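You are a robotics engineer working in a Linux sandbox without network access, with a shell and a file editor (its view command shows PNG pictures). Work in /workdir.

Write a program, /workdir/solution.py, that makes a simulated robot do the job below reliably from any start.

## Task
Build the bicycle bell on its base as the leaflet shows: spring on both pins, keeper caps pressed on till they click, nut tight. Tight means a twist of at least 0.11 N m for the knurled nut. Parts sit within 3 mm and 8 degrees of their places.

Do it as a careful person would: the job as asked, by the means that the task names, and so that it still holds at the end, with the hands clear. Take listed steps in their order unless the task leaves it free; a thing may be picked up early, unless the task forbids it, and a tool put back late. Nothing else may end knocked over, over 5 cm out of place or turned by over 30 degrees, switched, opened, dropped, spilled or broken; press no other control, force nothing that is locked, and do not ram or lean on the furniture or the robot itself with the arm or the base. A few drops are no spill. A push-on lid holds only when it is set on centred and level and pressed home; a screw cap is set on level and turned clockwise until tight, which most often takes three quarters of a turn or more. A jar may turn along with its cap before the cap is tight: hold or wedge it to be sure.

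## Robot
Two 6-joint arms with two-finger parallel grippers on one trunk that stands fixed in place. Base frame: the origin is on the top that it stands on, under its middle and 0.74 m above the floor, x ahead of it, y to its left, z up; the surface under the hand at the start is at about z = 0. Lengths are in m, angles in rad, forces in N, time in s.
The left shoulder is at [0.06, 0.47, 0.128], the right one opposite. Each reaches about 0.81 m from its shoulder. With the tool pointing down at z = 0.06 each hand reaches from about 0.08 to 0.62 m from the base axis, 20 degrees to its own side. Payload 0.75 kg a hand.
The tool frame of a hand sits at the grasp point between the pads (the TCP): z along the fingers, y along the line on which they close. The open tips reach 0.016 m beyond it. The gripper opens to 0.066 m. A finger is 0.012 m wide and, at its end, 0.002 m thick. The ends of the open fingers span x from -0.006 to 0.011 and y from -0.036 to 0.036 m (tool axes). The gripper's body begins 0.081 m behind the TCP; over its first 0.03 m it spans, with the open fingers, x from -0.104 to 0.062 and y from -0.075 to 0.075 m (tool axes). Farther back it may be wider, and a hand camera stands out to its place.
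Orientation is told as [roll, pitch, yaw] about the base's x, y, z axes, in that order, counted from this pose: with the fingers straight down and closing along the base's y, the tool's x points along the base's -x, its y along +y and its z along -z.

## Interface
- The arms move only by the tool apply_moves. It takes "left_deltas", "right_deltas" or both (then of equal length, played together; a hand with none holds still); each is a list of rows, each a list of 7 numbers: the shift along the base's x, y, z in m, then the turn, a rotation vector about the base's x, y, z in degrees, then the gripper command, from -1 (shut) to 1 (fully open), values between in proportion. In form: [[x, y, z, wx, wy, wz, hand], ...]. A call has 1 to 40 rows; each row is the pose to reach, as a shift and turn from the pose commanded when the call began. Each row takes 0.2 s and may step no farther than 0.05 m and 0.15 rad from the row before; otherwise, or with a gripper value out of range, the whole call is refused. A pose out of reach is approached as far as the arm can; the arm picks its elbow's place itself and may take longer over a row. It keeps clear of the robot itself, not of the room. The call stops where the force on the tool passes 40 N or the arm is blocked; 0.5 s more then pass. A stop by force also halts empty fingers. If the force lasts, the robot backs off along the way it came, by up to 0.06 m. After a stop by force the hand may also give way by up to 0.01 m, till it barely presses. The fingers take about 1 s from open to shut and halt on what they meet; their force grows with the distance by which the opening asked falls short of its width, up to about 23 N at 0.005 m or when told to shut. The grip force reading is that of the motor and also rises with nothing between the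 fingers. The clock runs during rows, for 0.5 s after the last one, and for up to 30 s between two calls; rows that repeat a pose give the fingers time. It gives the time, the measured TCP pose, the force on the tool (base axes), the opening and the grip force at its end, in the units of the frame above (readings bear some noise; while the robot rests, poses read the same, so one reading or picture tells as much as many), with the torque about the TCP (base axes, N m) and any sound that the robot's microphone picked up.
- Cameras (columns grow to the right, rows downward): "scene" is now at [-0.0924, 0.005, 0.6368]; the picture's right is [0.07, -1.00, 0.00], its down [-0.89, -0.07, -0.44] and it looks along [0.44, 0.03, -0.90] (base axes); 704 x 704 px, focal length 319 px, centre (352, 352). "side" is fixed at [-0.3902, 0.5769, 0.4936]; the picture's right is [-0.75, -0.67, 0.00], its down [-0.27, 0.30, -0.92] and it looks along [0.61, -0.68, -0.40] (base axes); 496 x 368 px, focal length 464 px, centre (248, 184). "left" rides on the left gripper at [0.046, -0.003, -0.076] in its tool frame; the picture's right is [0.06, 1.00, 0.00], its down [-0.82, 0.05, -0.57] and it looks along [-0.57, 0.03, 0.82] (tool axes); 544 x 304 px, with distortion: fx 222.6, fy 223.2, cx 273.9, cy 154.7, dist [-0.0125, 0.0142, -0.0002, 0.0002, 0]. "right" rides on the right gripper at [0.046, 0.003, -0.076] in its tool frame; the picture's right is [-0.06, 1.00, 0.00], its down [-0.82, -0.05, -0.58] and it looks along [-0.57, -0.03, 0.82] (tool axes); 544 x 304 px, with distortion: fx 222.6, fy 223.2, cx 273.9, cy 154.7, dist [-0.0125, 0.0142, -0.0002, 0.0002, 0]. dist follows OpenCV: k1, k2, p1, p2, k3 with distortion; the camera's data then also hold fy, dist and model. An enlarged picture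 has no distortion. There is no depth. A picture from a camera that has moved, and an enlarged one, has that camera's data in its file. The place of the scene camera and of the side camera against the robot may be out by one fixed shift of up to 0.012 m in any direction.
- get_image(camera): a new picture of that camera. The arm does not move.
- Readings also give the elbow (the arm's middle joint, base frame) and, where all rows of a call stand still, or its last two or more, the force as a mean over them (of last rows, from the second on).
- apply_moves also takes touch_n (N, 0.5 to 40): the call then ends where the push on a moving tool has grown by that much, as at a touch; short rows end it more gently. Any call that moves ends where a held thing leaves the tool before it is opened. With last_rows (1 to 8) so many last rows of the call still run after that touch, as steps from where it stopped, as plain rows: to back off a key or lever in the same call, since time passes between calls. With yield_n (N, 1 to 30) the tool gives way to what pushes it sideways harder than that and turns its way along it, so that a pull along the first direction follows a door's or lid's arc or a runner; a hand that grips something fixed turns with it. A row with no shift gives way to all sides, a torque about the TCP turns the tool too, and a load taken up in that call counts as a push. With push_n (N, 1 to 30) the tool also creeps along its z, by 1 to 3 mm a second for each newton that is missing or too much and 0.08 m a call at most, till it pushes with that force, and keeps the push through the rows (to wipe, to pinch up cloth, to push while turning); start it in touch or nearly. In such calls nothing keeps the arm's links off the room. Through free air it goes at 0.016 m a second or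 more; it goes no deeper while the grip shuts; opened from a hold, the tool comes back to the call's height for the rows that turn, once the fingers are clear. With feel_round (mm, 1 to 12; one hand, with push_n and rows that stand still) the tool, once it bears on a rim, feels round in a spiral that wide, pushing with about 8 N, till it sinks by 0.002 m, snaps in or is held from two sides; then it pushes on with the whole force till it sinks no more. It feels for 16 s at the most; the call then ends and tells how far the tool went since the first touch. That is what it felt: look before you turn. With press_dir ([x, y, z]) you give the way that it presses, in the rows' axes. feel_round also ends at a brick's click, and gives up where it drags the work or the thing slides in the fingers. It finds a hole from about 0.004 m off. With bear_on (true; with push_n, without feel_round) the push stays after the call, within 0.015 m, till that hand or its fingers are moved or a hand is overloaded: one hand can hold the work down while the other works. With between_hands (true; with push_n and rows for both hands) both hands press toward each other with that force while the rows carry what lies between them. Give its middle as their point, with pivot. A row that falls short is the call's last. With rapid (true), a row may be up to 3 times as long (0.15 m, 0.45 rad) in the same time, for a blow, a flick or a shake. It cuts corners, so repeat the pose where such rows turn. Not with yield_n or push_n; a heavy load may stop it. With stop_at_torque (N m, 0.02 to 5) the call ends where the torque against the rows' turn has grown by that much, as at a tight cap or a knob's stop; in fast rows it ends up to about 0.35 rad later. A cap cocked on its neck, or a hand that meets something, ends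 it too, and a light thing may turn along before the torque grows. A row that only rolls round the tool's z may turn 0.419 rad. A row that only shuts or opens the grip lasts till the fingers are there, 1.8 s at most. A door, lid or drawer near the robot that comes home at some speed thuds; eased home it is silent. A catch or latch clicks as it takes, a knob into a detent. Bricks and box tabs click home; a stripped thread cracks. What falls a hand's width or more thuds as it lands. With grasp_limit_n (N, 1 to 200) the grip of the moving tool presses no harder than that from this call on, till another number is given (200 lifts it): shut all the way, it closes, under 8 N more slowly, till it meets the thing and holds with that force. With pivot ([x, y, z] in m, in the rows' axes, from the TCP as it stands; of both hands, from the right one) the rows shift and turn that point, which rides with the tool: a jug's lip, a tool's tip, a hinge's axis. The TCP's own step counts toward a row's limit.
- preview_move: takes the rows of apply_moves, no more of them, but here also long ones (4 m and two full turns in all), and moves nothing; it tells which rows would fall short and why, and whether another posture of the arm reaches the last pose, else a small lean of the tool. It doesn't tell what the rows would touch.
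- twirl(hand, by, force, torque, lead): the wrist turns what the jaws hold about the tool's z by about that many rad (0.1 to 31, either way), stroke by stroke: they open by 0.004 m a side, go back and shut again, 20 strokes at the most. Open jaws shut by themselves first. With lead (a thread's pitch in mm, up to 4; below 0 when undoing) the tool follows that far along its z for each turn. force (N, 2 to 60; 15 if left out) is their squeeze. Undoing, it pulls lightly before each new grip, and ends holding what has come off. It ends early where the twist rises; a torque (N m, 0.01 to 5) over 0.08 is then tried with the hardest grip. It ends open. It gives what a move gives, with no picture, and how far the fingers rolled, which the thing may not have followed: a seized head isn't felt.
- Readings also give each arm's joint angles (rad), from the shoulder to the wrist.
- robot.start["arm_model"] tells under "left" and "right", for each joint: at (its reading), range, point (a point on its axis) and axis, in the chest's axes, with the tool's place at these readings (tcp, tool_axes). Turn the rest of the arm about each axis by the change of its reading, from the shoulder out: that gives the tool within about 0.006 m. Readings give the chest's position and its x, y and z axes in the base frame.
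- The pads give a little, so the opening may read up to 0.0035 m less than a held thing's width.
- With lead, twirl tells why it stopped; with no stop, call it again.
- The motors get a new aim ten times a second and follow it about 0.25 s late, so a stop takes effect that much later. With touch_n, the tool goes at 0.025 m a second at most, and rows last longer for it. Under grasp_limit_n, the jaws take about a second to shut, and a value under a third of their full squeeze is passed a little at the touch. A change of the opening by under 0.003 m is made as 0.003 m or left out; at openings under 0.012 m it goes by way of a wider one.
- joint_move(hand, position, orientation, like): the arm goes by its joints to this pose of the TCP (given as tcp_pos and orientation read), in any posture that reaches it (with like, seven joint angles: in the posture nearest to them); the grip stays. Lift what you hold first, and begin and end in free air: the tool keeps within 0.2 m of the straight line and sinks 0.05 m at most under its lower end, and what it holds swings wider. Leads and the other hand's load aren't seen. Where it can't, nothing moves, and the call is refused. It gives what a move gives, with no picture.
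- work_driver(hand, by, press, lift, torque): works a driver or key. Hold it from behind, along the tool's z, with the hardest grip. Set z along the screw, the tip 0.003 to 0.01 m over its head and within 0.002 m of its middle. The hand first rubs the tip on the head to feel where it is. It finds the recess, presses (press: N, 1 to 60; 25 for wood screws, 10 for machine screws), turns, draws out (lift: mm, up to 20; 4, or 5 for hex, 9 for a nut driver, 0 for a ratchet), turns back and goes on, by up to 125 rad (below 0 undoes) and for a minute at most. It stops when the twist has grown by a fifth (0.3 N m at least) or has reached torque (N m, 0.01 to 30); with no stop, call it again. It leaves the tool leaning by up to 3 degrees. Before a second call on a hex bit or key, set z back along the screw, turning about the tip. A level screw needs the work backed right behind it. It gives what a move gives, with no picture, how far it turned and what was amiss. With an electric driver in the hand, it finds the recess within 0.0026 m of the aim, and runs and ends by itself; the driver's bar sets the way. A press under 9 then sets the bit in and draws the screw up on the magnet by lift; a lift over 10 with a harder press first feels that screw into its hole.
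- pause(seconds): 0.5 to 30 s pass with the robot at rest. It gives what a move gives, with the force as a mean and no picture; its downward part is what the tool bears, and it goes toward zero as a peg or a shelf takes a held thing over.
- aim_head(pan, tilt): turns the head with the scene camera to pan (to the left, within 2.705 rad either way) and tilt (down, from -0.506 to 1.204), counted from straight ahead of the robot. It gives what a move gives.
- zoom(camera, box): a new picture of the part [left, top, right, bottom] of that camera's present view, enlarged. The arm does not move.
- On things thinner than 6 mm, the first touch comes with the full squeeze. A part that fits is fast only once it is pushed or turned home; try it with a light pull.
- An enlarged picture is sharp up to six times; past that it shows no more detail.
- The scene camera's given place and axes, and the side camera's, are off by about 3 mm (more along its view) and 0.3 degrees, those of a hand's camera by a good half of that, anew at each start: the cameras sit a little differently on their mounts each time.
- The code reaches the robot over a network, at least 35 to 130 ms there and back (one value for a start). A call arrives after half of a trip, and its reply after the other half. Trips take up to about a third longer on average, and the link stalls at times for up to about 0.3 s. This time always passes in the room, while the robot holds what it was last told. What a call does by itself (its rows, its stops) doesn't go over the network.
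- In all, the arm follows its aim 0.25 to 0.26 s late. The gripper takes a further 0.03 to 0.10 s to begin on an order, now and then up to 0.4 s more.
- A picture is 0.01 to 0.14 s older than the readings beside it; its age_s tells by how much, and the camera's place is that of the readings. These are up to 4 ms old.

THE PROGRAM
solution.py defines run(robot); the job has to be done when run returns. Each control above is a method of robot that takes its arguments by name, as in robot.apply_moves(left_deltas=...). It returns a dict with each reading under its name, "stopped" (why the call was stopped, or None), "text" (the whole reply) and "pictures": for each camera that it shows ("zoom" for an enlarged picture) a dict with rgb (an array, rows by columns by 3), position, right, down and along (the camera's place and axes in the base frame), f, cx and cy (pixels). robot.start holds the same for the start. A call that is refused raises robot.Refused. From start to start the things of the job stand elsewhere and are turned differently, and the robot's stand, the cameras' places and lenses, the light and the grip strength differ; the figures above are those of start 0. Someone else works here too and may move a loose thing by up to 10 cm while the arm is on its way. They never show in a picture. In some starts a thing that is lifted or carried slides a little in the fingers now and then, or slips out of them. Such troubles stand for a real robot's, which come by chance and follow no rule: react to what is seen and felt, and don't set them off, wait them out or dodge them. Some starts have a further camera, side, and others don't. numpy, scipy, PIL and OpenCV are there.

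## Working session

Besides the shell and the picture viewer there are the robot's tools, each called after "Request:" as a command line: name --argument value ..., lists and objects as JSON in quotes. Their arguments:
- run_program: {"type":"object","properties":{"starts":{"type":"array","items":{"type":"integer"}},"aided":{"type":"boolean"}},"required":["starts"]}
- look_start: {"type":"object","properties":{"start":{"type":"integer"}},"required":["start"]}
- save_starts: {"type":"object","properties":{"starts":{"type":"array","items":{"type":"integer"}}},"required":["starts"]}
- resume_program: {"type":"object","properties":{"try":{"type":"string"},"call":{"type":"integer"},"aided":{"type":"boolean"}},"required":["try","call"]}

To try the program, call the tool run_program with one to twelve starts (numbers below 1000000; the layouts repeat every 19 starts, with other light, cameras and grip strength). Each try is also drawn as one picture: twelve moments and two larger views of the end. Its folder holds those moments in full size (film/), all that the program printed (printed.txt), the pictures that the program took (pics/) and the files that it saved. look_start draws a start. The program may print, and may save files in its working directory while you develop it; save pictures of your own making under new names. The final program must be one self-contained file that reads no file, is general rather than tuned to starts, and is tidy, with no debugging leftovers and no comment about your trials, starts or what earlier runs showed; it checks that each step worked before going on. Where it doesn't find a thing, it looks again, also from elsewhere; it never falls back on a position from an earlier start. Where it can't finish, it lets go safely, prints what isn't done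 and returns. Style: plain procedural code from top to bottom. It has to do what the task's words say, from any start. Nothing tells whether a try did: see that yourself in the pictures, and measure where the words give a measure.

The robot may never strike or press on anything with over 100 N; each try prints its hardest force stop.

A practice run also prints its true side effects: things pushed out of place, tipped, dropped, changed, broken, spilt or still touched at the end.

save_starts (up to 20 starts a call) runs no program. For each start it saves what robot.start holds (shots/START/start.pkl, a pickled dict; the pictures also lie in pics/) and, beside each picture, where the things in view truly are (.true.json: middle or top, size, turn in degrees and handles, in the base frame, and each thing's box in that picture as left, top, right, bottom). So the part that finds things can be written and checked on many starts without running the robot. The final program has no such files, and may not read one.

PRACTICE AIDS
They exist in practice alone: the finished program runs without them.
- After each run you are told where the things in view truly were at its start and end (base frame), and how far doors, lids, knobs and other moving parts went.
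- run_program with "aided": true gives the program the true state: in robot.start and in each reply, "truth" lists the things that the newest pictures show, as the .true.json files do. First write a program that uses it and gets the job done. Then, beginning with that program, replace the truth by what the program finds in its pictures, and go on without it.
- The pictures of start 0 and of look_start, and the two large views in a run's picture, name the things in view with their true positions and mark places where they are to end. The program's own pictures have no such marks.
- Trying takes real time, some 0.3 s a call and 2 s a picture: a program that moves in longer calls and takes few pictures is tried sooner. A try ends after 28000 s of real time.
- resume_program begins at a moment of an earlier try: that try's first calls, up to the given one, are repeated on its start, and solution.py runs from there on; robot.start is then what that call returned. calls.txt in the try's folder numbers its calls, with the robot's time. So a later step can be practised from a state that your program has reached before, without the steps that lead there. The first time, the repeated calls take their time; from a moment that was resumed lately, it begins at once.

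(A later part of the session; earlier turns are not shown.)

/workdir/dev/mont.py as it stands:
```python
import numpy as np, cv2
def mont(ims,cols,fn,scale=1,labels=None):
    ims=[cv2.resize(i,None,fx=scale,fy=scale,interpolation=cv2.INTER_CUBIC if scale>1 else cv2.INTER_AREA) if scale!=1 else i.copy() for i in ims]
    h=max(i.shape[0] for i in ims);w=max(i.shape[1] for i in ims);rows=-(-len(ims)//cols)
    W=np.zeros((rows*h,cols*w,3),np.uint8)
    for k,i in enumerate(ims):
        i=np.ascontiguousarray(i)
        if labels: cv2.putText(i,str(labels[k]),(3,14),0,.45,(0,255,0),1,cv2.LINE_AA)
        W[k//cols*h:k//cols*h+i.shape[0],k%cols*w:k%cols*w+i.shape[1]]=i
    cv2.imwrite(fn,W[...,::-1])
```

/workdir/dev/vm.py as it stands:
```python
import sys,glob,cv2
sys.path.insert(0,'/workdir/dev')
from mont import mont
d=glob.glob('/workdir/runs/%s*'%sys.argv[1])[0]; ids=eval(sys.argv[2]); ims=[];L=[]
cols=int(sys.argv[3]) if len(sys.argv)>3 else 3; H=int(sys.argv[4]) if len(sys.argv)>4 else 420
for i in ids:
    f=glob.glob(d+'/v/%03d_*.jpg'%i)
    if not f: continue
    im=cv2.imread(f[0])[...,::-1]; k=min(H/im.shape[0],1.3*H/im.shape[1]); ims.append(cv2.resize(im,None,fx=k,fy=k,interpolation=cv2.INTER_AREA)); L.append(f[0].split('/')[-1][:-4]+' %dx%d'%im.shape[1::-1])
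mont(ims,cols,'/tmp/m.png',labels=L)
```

View /tmp/m.png

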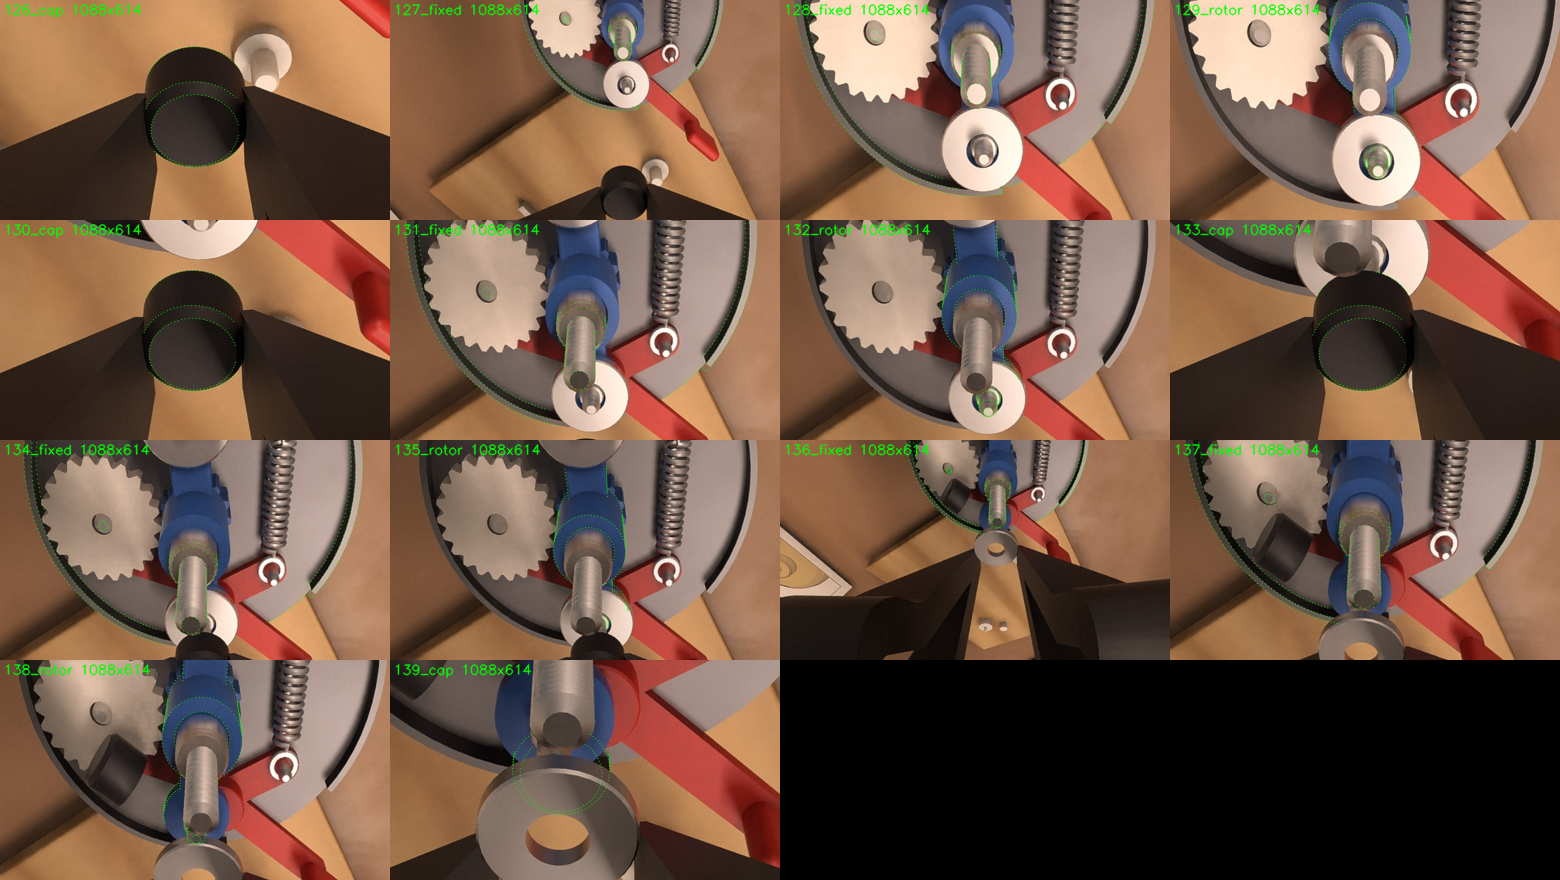

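```bash
cd /workdir; for r in runs/01[5-8]_*; do echo "$r: $(grep -h "press [123][0-9]\|snap\|left the tool" $r/dbg.txt 2>/dev/null| sed 's/.*heard: snap.*/SNAP/; s/.*left the tool.*/LEFT/; s/\[.*//' | tr -s ' ' | paste -sd' ' | cut -c1-300)"; done; sed -n 1059,1116p runs/018_start2/dbg.txt | grep -v "   rise" | tr -s ' ' | cut -c1-200 | head -50; grep -n "v1[78][0-9]" runs/018_start2/dbg.txt | tail -12
```

```text
runs/015_start16: 
runs/016_start16: 
runs/016_start18: SNAP  press 28 7.1  SNAP  press 28 6.6 
runs/017_start13:  press 14 1.7  SNAP  press 22 2.5  SNAP  press 14 3.1  LEFT
runs/017_start16: SNAP  press 14 2.3  SNAP  press 14 2.0 
runs/017_start18: 
runs/017_start6:  press 14 1.1  SNAP  press 22 1.8   press 14 2.6  SNAP  press 22 2.3 
runs/018_start13:  press 14 2.5  SNAP  press 22 3.2  SNAP  press 14 3.6  LEFT LEFT
runs/018_start16: SNAP  press 14 2.1  SNAP  press 14 2.6  LEFT LEFT
runs/018_start18: SNAP  press 14 3.0   press 14 4.5  SNAP  press 22 3.0   press 14 5.9   press 22 2.7   press 30 0.1   press 14 6.5   press 22 1.1   press 30 0.1   press 14 7.3   press 22 3.1   press 30 0.0   press 14 0.0   press 22 0.4   press 30 0.5 
runs/018_start2: SNAP  press 14 2.9   press 14 1.7  SNAP  press 22 2.4 
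runs/018_start3:  press 14 1.5   press 22 3.9   press 30 0.3 
runs/018_start6:  press 14 1.1  SNAP  press 22 2.4   press 14 2.7   press 22 1.7  SNAP  press 30 2.5 
#### checkpoint 827 nut t=666
 travel right 0.2 0.2 -0.58 [38.98 39.89]
 [v187 lookout]
 [v188 identify]
 identify nut right [236.6 -20.83 3.98] 13.99 0.62
== plan nut 0.28 left 0.0
 travel right 0 0.02 3.0 [ 36.92 120.55]
 travel left 0.04 0.1 3.0 [117.04 42.79]
 [v189 nut]
 part nut 0.4 [-0.49 3.34 -9.57 -1. -0.46 -1.51]
 sink 19.0 [ 1.92 0.9 -23.29] [-1.14 -0.62 -0.19]
 sink 8.2 [ 0.16 0.48 -17.12] [-0.3 -0.23 -0.14]
 sink 6.0 [ 1.18 -0.02 -10.13] [-0.02 -0.14 -0. ]
 sink 5.0 [ 0.2 0.12 -8.93] [ 0.28 -0.11 -0.11]
 sink 5.0 [-1.02 0.31 -7.85] [ 0.74 0.04 -0.07]
 sink 5.0 [-0.45 0.42 -4.85] [ 0.74 0.04 -0.07]
 sink 4.8 [-0.05 -0.06 -0.66] [0.95 0.1 0.06]
 [v190 nut]
 part nut 0.25 [ 1.3 0.28 2.26 -0.29 0.68 0.41]
MISHAP nut it was not at its place
#### checkpoint 848 nut t=686
 travel left 0.1 0.04 3.0 [ 41.96 118.03]
board 3.57 0.49
board 3.99 0.55
board 3.37 0.11
board 2.89 0.04
board 2.85 0.09
 [v191 identify]
 identify nut scene [235.52 -19.79 7.7 ] 2.83 0.54
 [v192 identify]
 identify nut scene [ -60.66 -475.35 10.35] 76.3 0.07
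 travel right 0 0.02 3.0 [109.15 42.75]
 [v193 lookout]
 [v194 identify]
 identify nut right [238.07 -18.04 3.43] 14.74 0.62
== plan nut 0.22 left 0.0
 travel right 0 0.02 3.0 [ 42.05 121.8 ]
 travel left 0.04 0.1 3.0 [116.96 32.85]
 [v195 nut]
 part nut 0.37 [ 1.71 0.41 -0.21 -0.1 0.11 0.82]
 sink 18.3 [ -1.09 2.45 -35.09] [ 0.28 -0.15 0.19]
 sink 12.3 [ -0.01 0.12 -24.59] [ 0.31 -0.04 -0.07]
 sink 8.6 [ -0.84 0.17 -15.5 ] [ 0.32 0.07 -0.33]
 sink 5.4 [ 0.45 -0.13 -9.28] [-0.15 -0.17 -0.33]
 sink 5.0 [ 0.38 -0.82 -4.79] [-0.05 0.15 -0.02]
 sink 4.8 [0.67 0.48 0.31] [-0.19 0.07 0.13]
 [v196 nut]
 part nut 0.28 [ 0.8 2.24 0.4 -0.69 0.17 0.01]
 sink 4.3 [ 0.7 -0.66 -3.88] [-0.78 0.1 0.11]
 sink 3.9 [-0.41 0.08 -1.98] [-0.39 0.02 0.14]
991:  [v178 dome]
994:  [v179 dome]
999:  [v180 dome]
1007:  [v181 dome]
1015:  [v182 dome]
1018:  [v183 dome]
1025:  [v184 dome]
1033:  [v185 dome]
1055:  [v186 dome]
1061:  [v187 lookout]
1062:  [v188 identify]
1067:  [v189 nut]
```

```bash
cd /workdir; python dev/vm.py 018_start2 "[187,188,189,190,191,194,195,196,197]" 3 400
```

```text
(no output)
```

View /tmp/m.png

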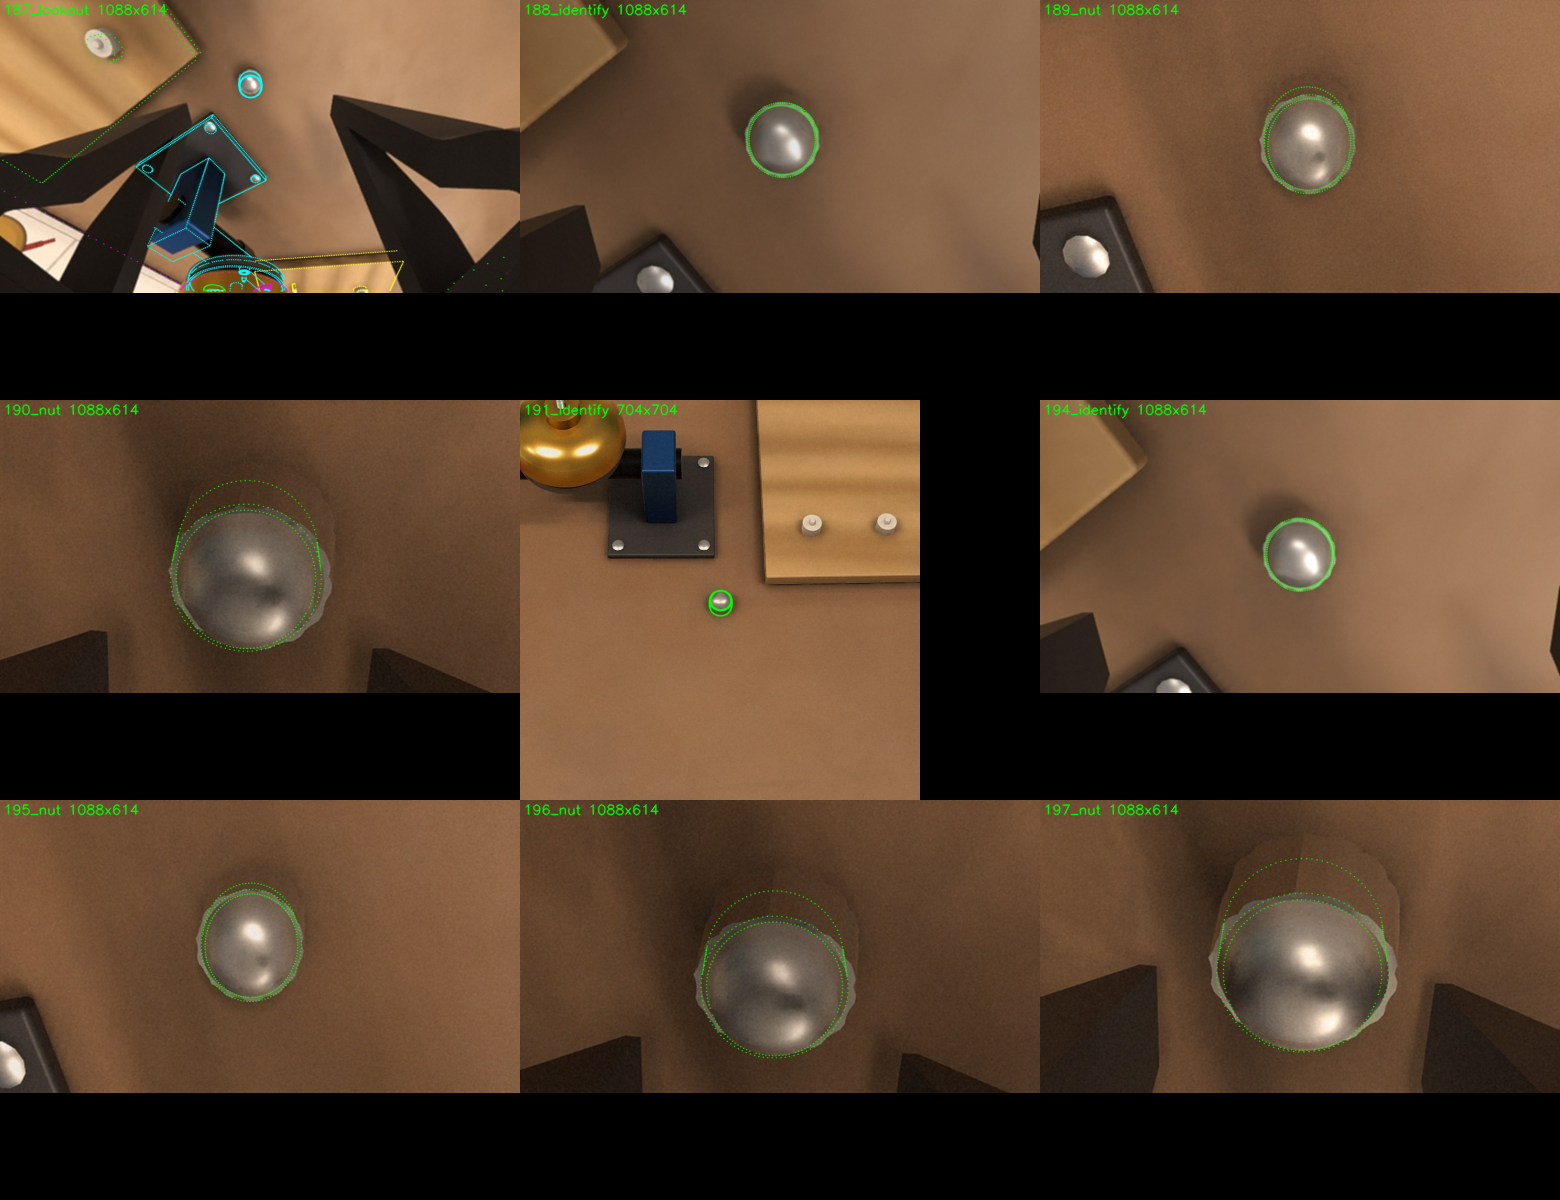

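```bash
cd /workdir; cat > /tmp/n.py <<'E'
exec(open('/workdir/dev/base.py').read())
def ld(r,i):
    d=pickle.load(open('/workdir/runs/%s/v/%03d.pkl'%(r,i),'rb')); v=d['view']; v['rgb']=cv2.imdecode(d['rgb'],1); return v,d
ims=[]
for r,i,c in (('018_start2',197,(160,60,400,290)),('018_start2',194,(215,105,325,215)),('019_start16',8,(200,150,340,290)),('018_start13',221,(170,50,380,270))):
    v,d=ld(r,i); im=v['rgb'][c[1]:c[3],c[0]:c[2]].astype(float); im=(255*(im/im.max())**.6).astype(np.uint8); ims.append(cv2.resize(im,(700,int(700*im.shape[0]/im.shape[1])),interpolation=cv2.INTER_CUBIC))
mont(ims,2,'/tmp/m.png')
E
python /tmp/n.py
```

```text
(no output)
```

View /tmp/m.png

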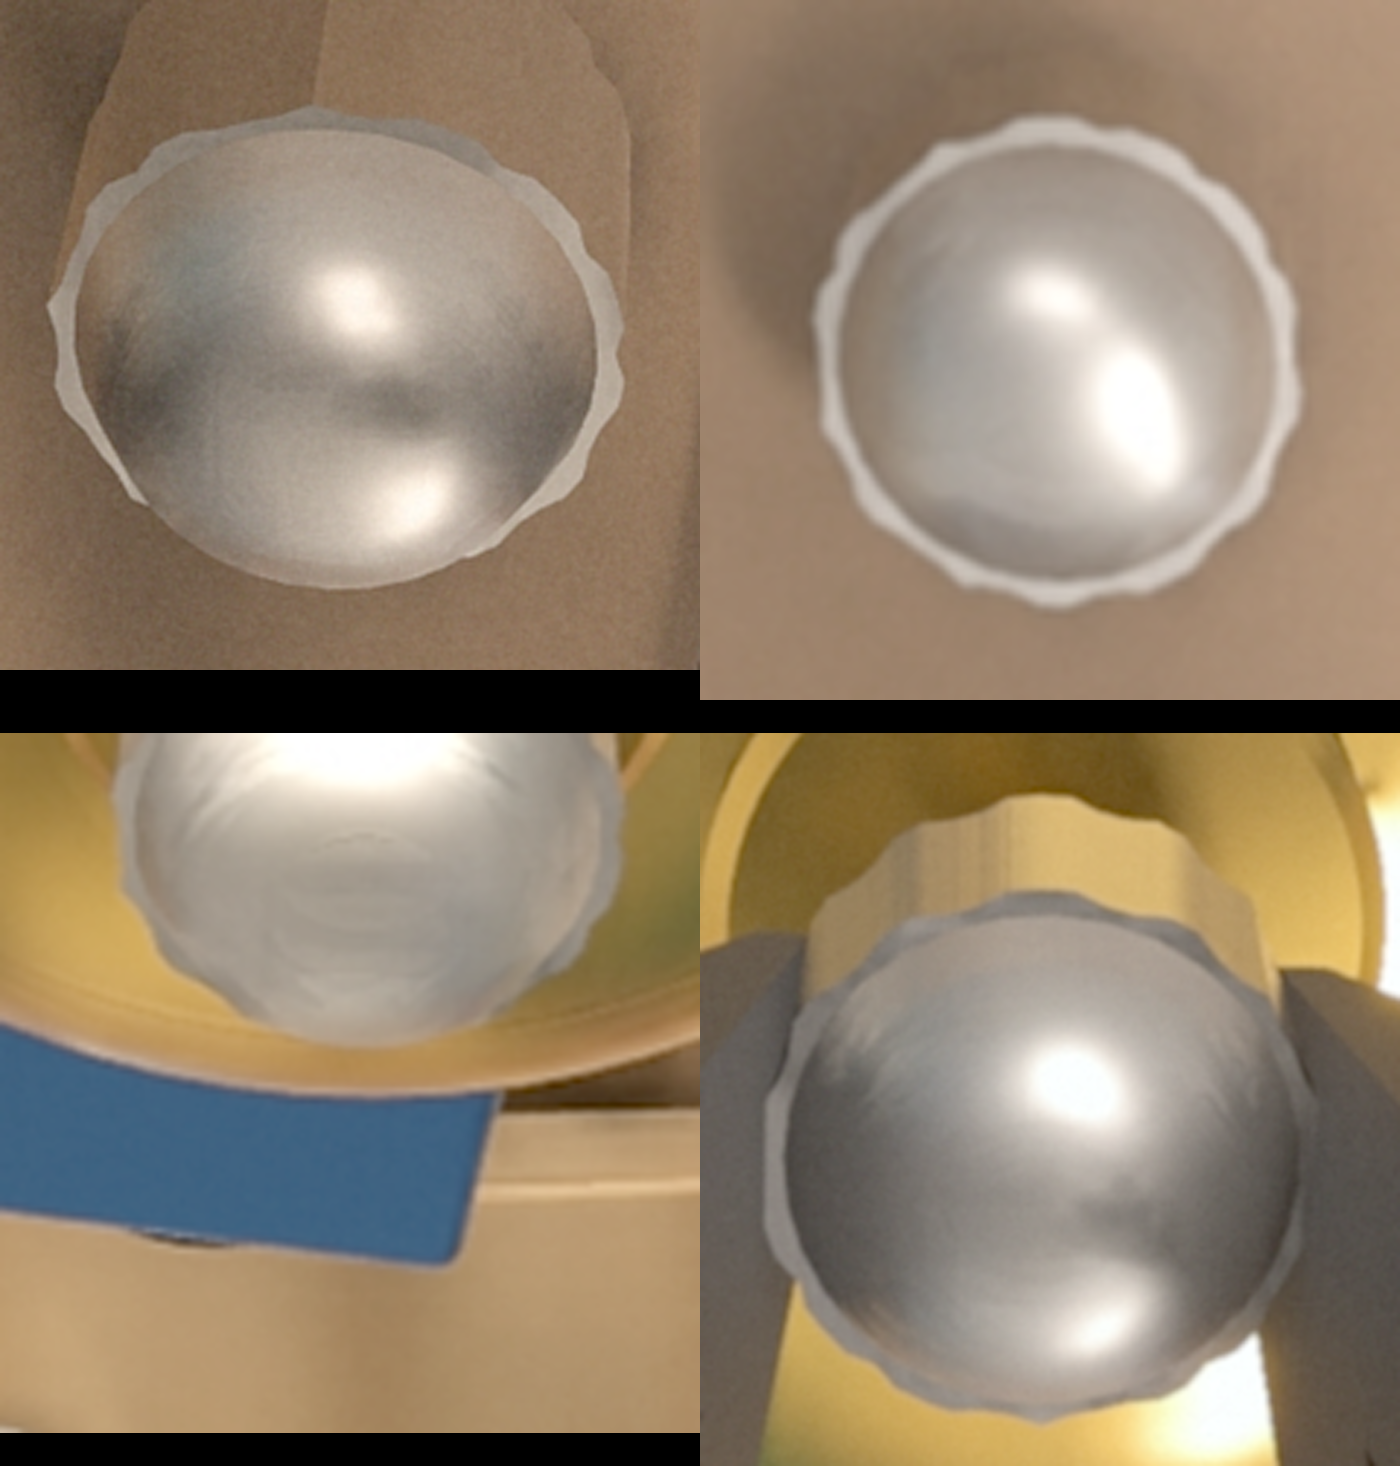

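```bash
cd /workdir; cat > dev/sk.py <<'E'
import sys,re,glob,numpy as np
for d in sorted(glob.glob('/workdir/runs/%s*'%sys.argv[1])):
    R=[];cur=[];part='';hand=''
    out=[]
    L=open(d+'/dbg.txt').read().split('\n')
    n=0
    for i,l in enumerate(L):
        if l.startswith('== '): part=l.split()[2][:4]+l.split()[3][:1]*(l.split()[2] in('first','second')); n=0
        if l.startswith('  at '):
            n+=1
            if n%3==0:
                S=[]
                for m in L[i+1:]:
                    if not m.startswith('   sink'): break
                    v=[float(x) for x in re.findall(r'-?\d+\.?\d*',m)]; S.append(v)
                # first descent ends where height gets < 0.8
                k=next((j for j,v in enumerate(S) if v[3]>-0.8),len(S)-1)
                if S: 
                    sel=[v for v in S[:k+1] if v[3]>-2.6] or [S[k]]
                    w=max(sel,key=lambda v:np.hypot(v[1],v[2])); out.append('%s %.1f/%.1f'%(part,w[1],w[2]))
    print(d[-8:],' | '.join(out))
E
python dev/sk.py 018; sed -n 395,440p runs/018_start13/dbg.txt | tr -s ' ' | cut -c1-150
```

```text
_start13 leve -0.3/0.4 | spri -1.1/-0.2 | gear -0.6/-0.0 | roto 0.2/-0.4 | roto -1.8/0.6 | roto -2.0/1.0 | roto 0.2/-0.0 | roto 0.3/0.5 | firsr 0.3/0.4 | secor 0.5/-0.0 | firsc -0.2/0.2 | secoc 1.1/0.0 | dome -1.1/0.4 | nut -0.0/0.3
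_start16 leve -0.4/0.1 | spri -0.7/0.2 | gear 0.9/0.2 | roto -2.6/0.1 | firsr -0.3/-0.1 | secor -1.2/0.2 | firsc -0.2/0.0 | secoc 0.3/0.4 | dome -0.8/0.2 | nut 0.5/0.4
_start18 leve 0.4/-0.2 | spri -0.7/-0.7 | gear 0.6/0.2 | roto 0.7/-0.0 | firsr -0.3/-0.2 | secor -0.7/0.0 | firsc -0.1/0.9 | secoc 0.2/-0.1 | secoc -0.4/-0.0 | secoc -0.5/0.2 | secoc -0.3/0.8 | secoc -0.8/0.2
8_start2 leve -0.1/0.0 | spri 0.2/0.2 | gear -1.1/0.2 | roto -0.4/0.2 | firsr -1.3/0.0 | secor -0.0/-0.5 | firsc -0.3/0.4 | secoc -0.8/0.4 | dome 0.8/0.3
8_start3 leve 0.4/-0.2 | spri -0.3/-0.2 | gear -0.3/-0.7 | roto 0.4/-0.3 | firsr -0.1/0.1 | secor -0.4/-0.4 | firsc 0.4/-0.1
8_start6 leve -0.2/0.9 | spri -0.4/-0.2 | gear 0.4/0.1 | roto 0.2/-0.5 | firsr 0.3/0.5 | secor 0.5/0.2 | firsc 0.6/0.3 | secoc 0.0/1.2
 sink 1.1 [ 0.24 -0.42 0.57] [ 0.55 0.46 -0.82]
 sink 6.0 [ 0.24 -0.36 -26.72] [ 0.76 0.53 -0.67]
 sink 6.0 [ 0.17 -0.47 -23.81] [ 1. 0.58 -0.75]
 sink 6.0 [ -0.1 -0.33 -19.7 ] [ 1.21 0.7 -0.77]
 sink 6.0 [ -0.32 -0.06 -15.08] [ 1.58 0.72 -0.7 ]
 sink 5.3 [ -0.46 -0.17 -11.27] [ 1.78 0.84 -0.83]
 sink 3.9 [-0.74 -0.16 -9.86] [ 1.89 0.82 -0.84]
 sink 3.5 [-0.7 0.01 -7.35] [ 2.14 0.87 -0.87]
 sink 2.6 [-0.91 0.14 -5.65] [ 2.22 0.96 -0.88]
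 short 5.65
 seated False [ 0.14 -0.27 3.53 -2.03 -0.9 0.86]
 rise [ 0.17 -0.05 2.91] [0.15 0.08 0.1 ] [0.0, -1.4, -6.2]
 rise [0.29 0.22 5.03] [ 0.37 -0.03 0.19] [0.1, -1.7, -6.3]
 rise [0.45 0.29 8.54] [0.58 0.1 0.28] [-0.3, -0.2, -6.0]
 rise [ 0.41 0.27 12.75] [0.85 0.21 0.31] [1.0, -2.3, -5.9]
 rise [ 0.37 0.48 19.88] [1.2 0.31 0.51] [1.0, -2.1, -5.3]
 rise [ 0.48 0.5 27.61] [1.6 0.32 0.36] [-0.1, -1.2, -5.1]
 rise [ 0.32 1.45 30.21] [1.76 0.52 0.34] [-0.6, 0.3, -5.7]
 [v80 rotor]
 part rotor 0.52 [-0.46 0.04 0.22 0.6 -0. -0.36]
 [v81 fixed]
 fixed 0.54 [-0.16 0.08 0.01 2.33 -0.23 0.03] [-4.97 4.7 1.04] [-6.27 1.04 2.42]
 [v82 fixed]
 fixed 0.65 [ 0.12 -0.04 0.23 -1.8 0.25 -0.1 ] [-4.55 7.21 1.11] [-7.33 -1.05 2.27]
 at [ 0.02 1.49 33.73 -0.19 -0.42 0.91]
 [v83 rotor]
 part rotor 0.51 [ 0.16 -0.05 0.42 0.04 -0.02 -0.01]
 [v84 fixed]
 fixed 0.67 [-0.02 0.01 -0.1 -0.49 -0.1 -0.11] [-4.95 5.25 0.83] [-6.45 0.53 2.47]
 at [ 0.28 1.02 34.26 0.34 -0.35 1.01]
 [v85 rotor]
 part rotor 0.51 [-0.01 -0.03 0.03 -0.01 0.08 -0.04]
 [v86 fixed]
 fixed 0.66 [ 0.01 -0.05 -0.21 -0.07 0.12 0.01] [-4.81 4.69 0.91] [-6.36 1.02 2.6 ]
 at [ 0.19 0.98 34.5 0.4 -0.38 0.95]
 sink 2.5 [ 0.49 -0.09 -3.89] [-0.27 0.46 -0.96]
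 sink 2.0 [-0.89 0.43 -3.97] [ 0.07 0.61 -0.88]
 sink 2.0 [-1.4 0.39 -4.06] [ 0.2 0.64 -0.89]
 sink 2.0 [-1.76 0.58 -2.05] [ 0.4 0.71 -0.8 ]
 sink 2.1 [-0.75 0.19 -0.56] [ 0.23 0.75 -0.84]
 sink 6.0 [ -1.13 0.09 -27.45] [ 0.48 0.81 -0.92]
 sink 6.0 [ -0.79 0.14 -23.04] [ 0.67 0.87 -0.94]
 sink 6.0 [ -0.81 0.19 -18.73] [ 0.95 0.99 -0.85]
 sink 6.0 [ -0.88 0.29 -15.52] [ 1.14 1.05 -0.88]
 sink 5.4 [ -0.89 0.28 -11.51] [ 1.36 1.1 -1.13]
 sink 4.0 [-0.8 0.19 -9.51] [ 1.52 1.19 -1.03]
```

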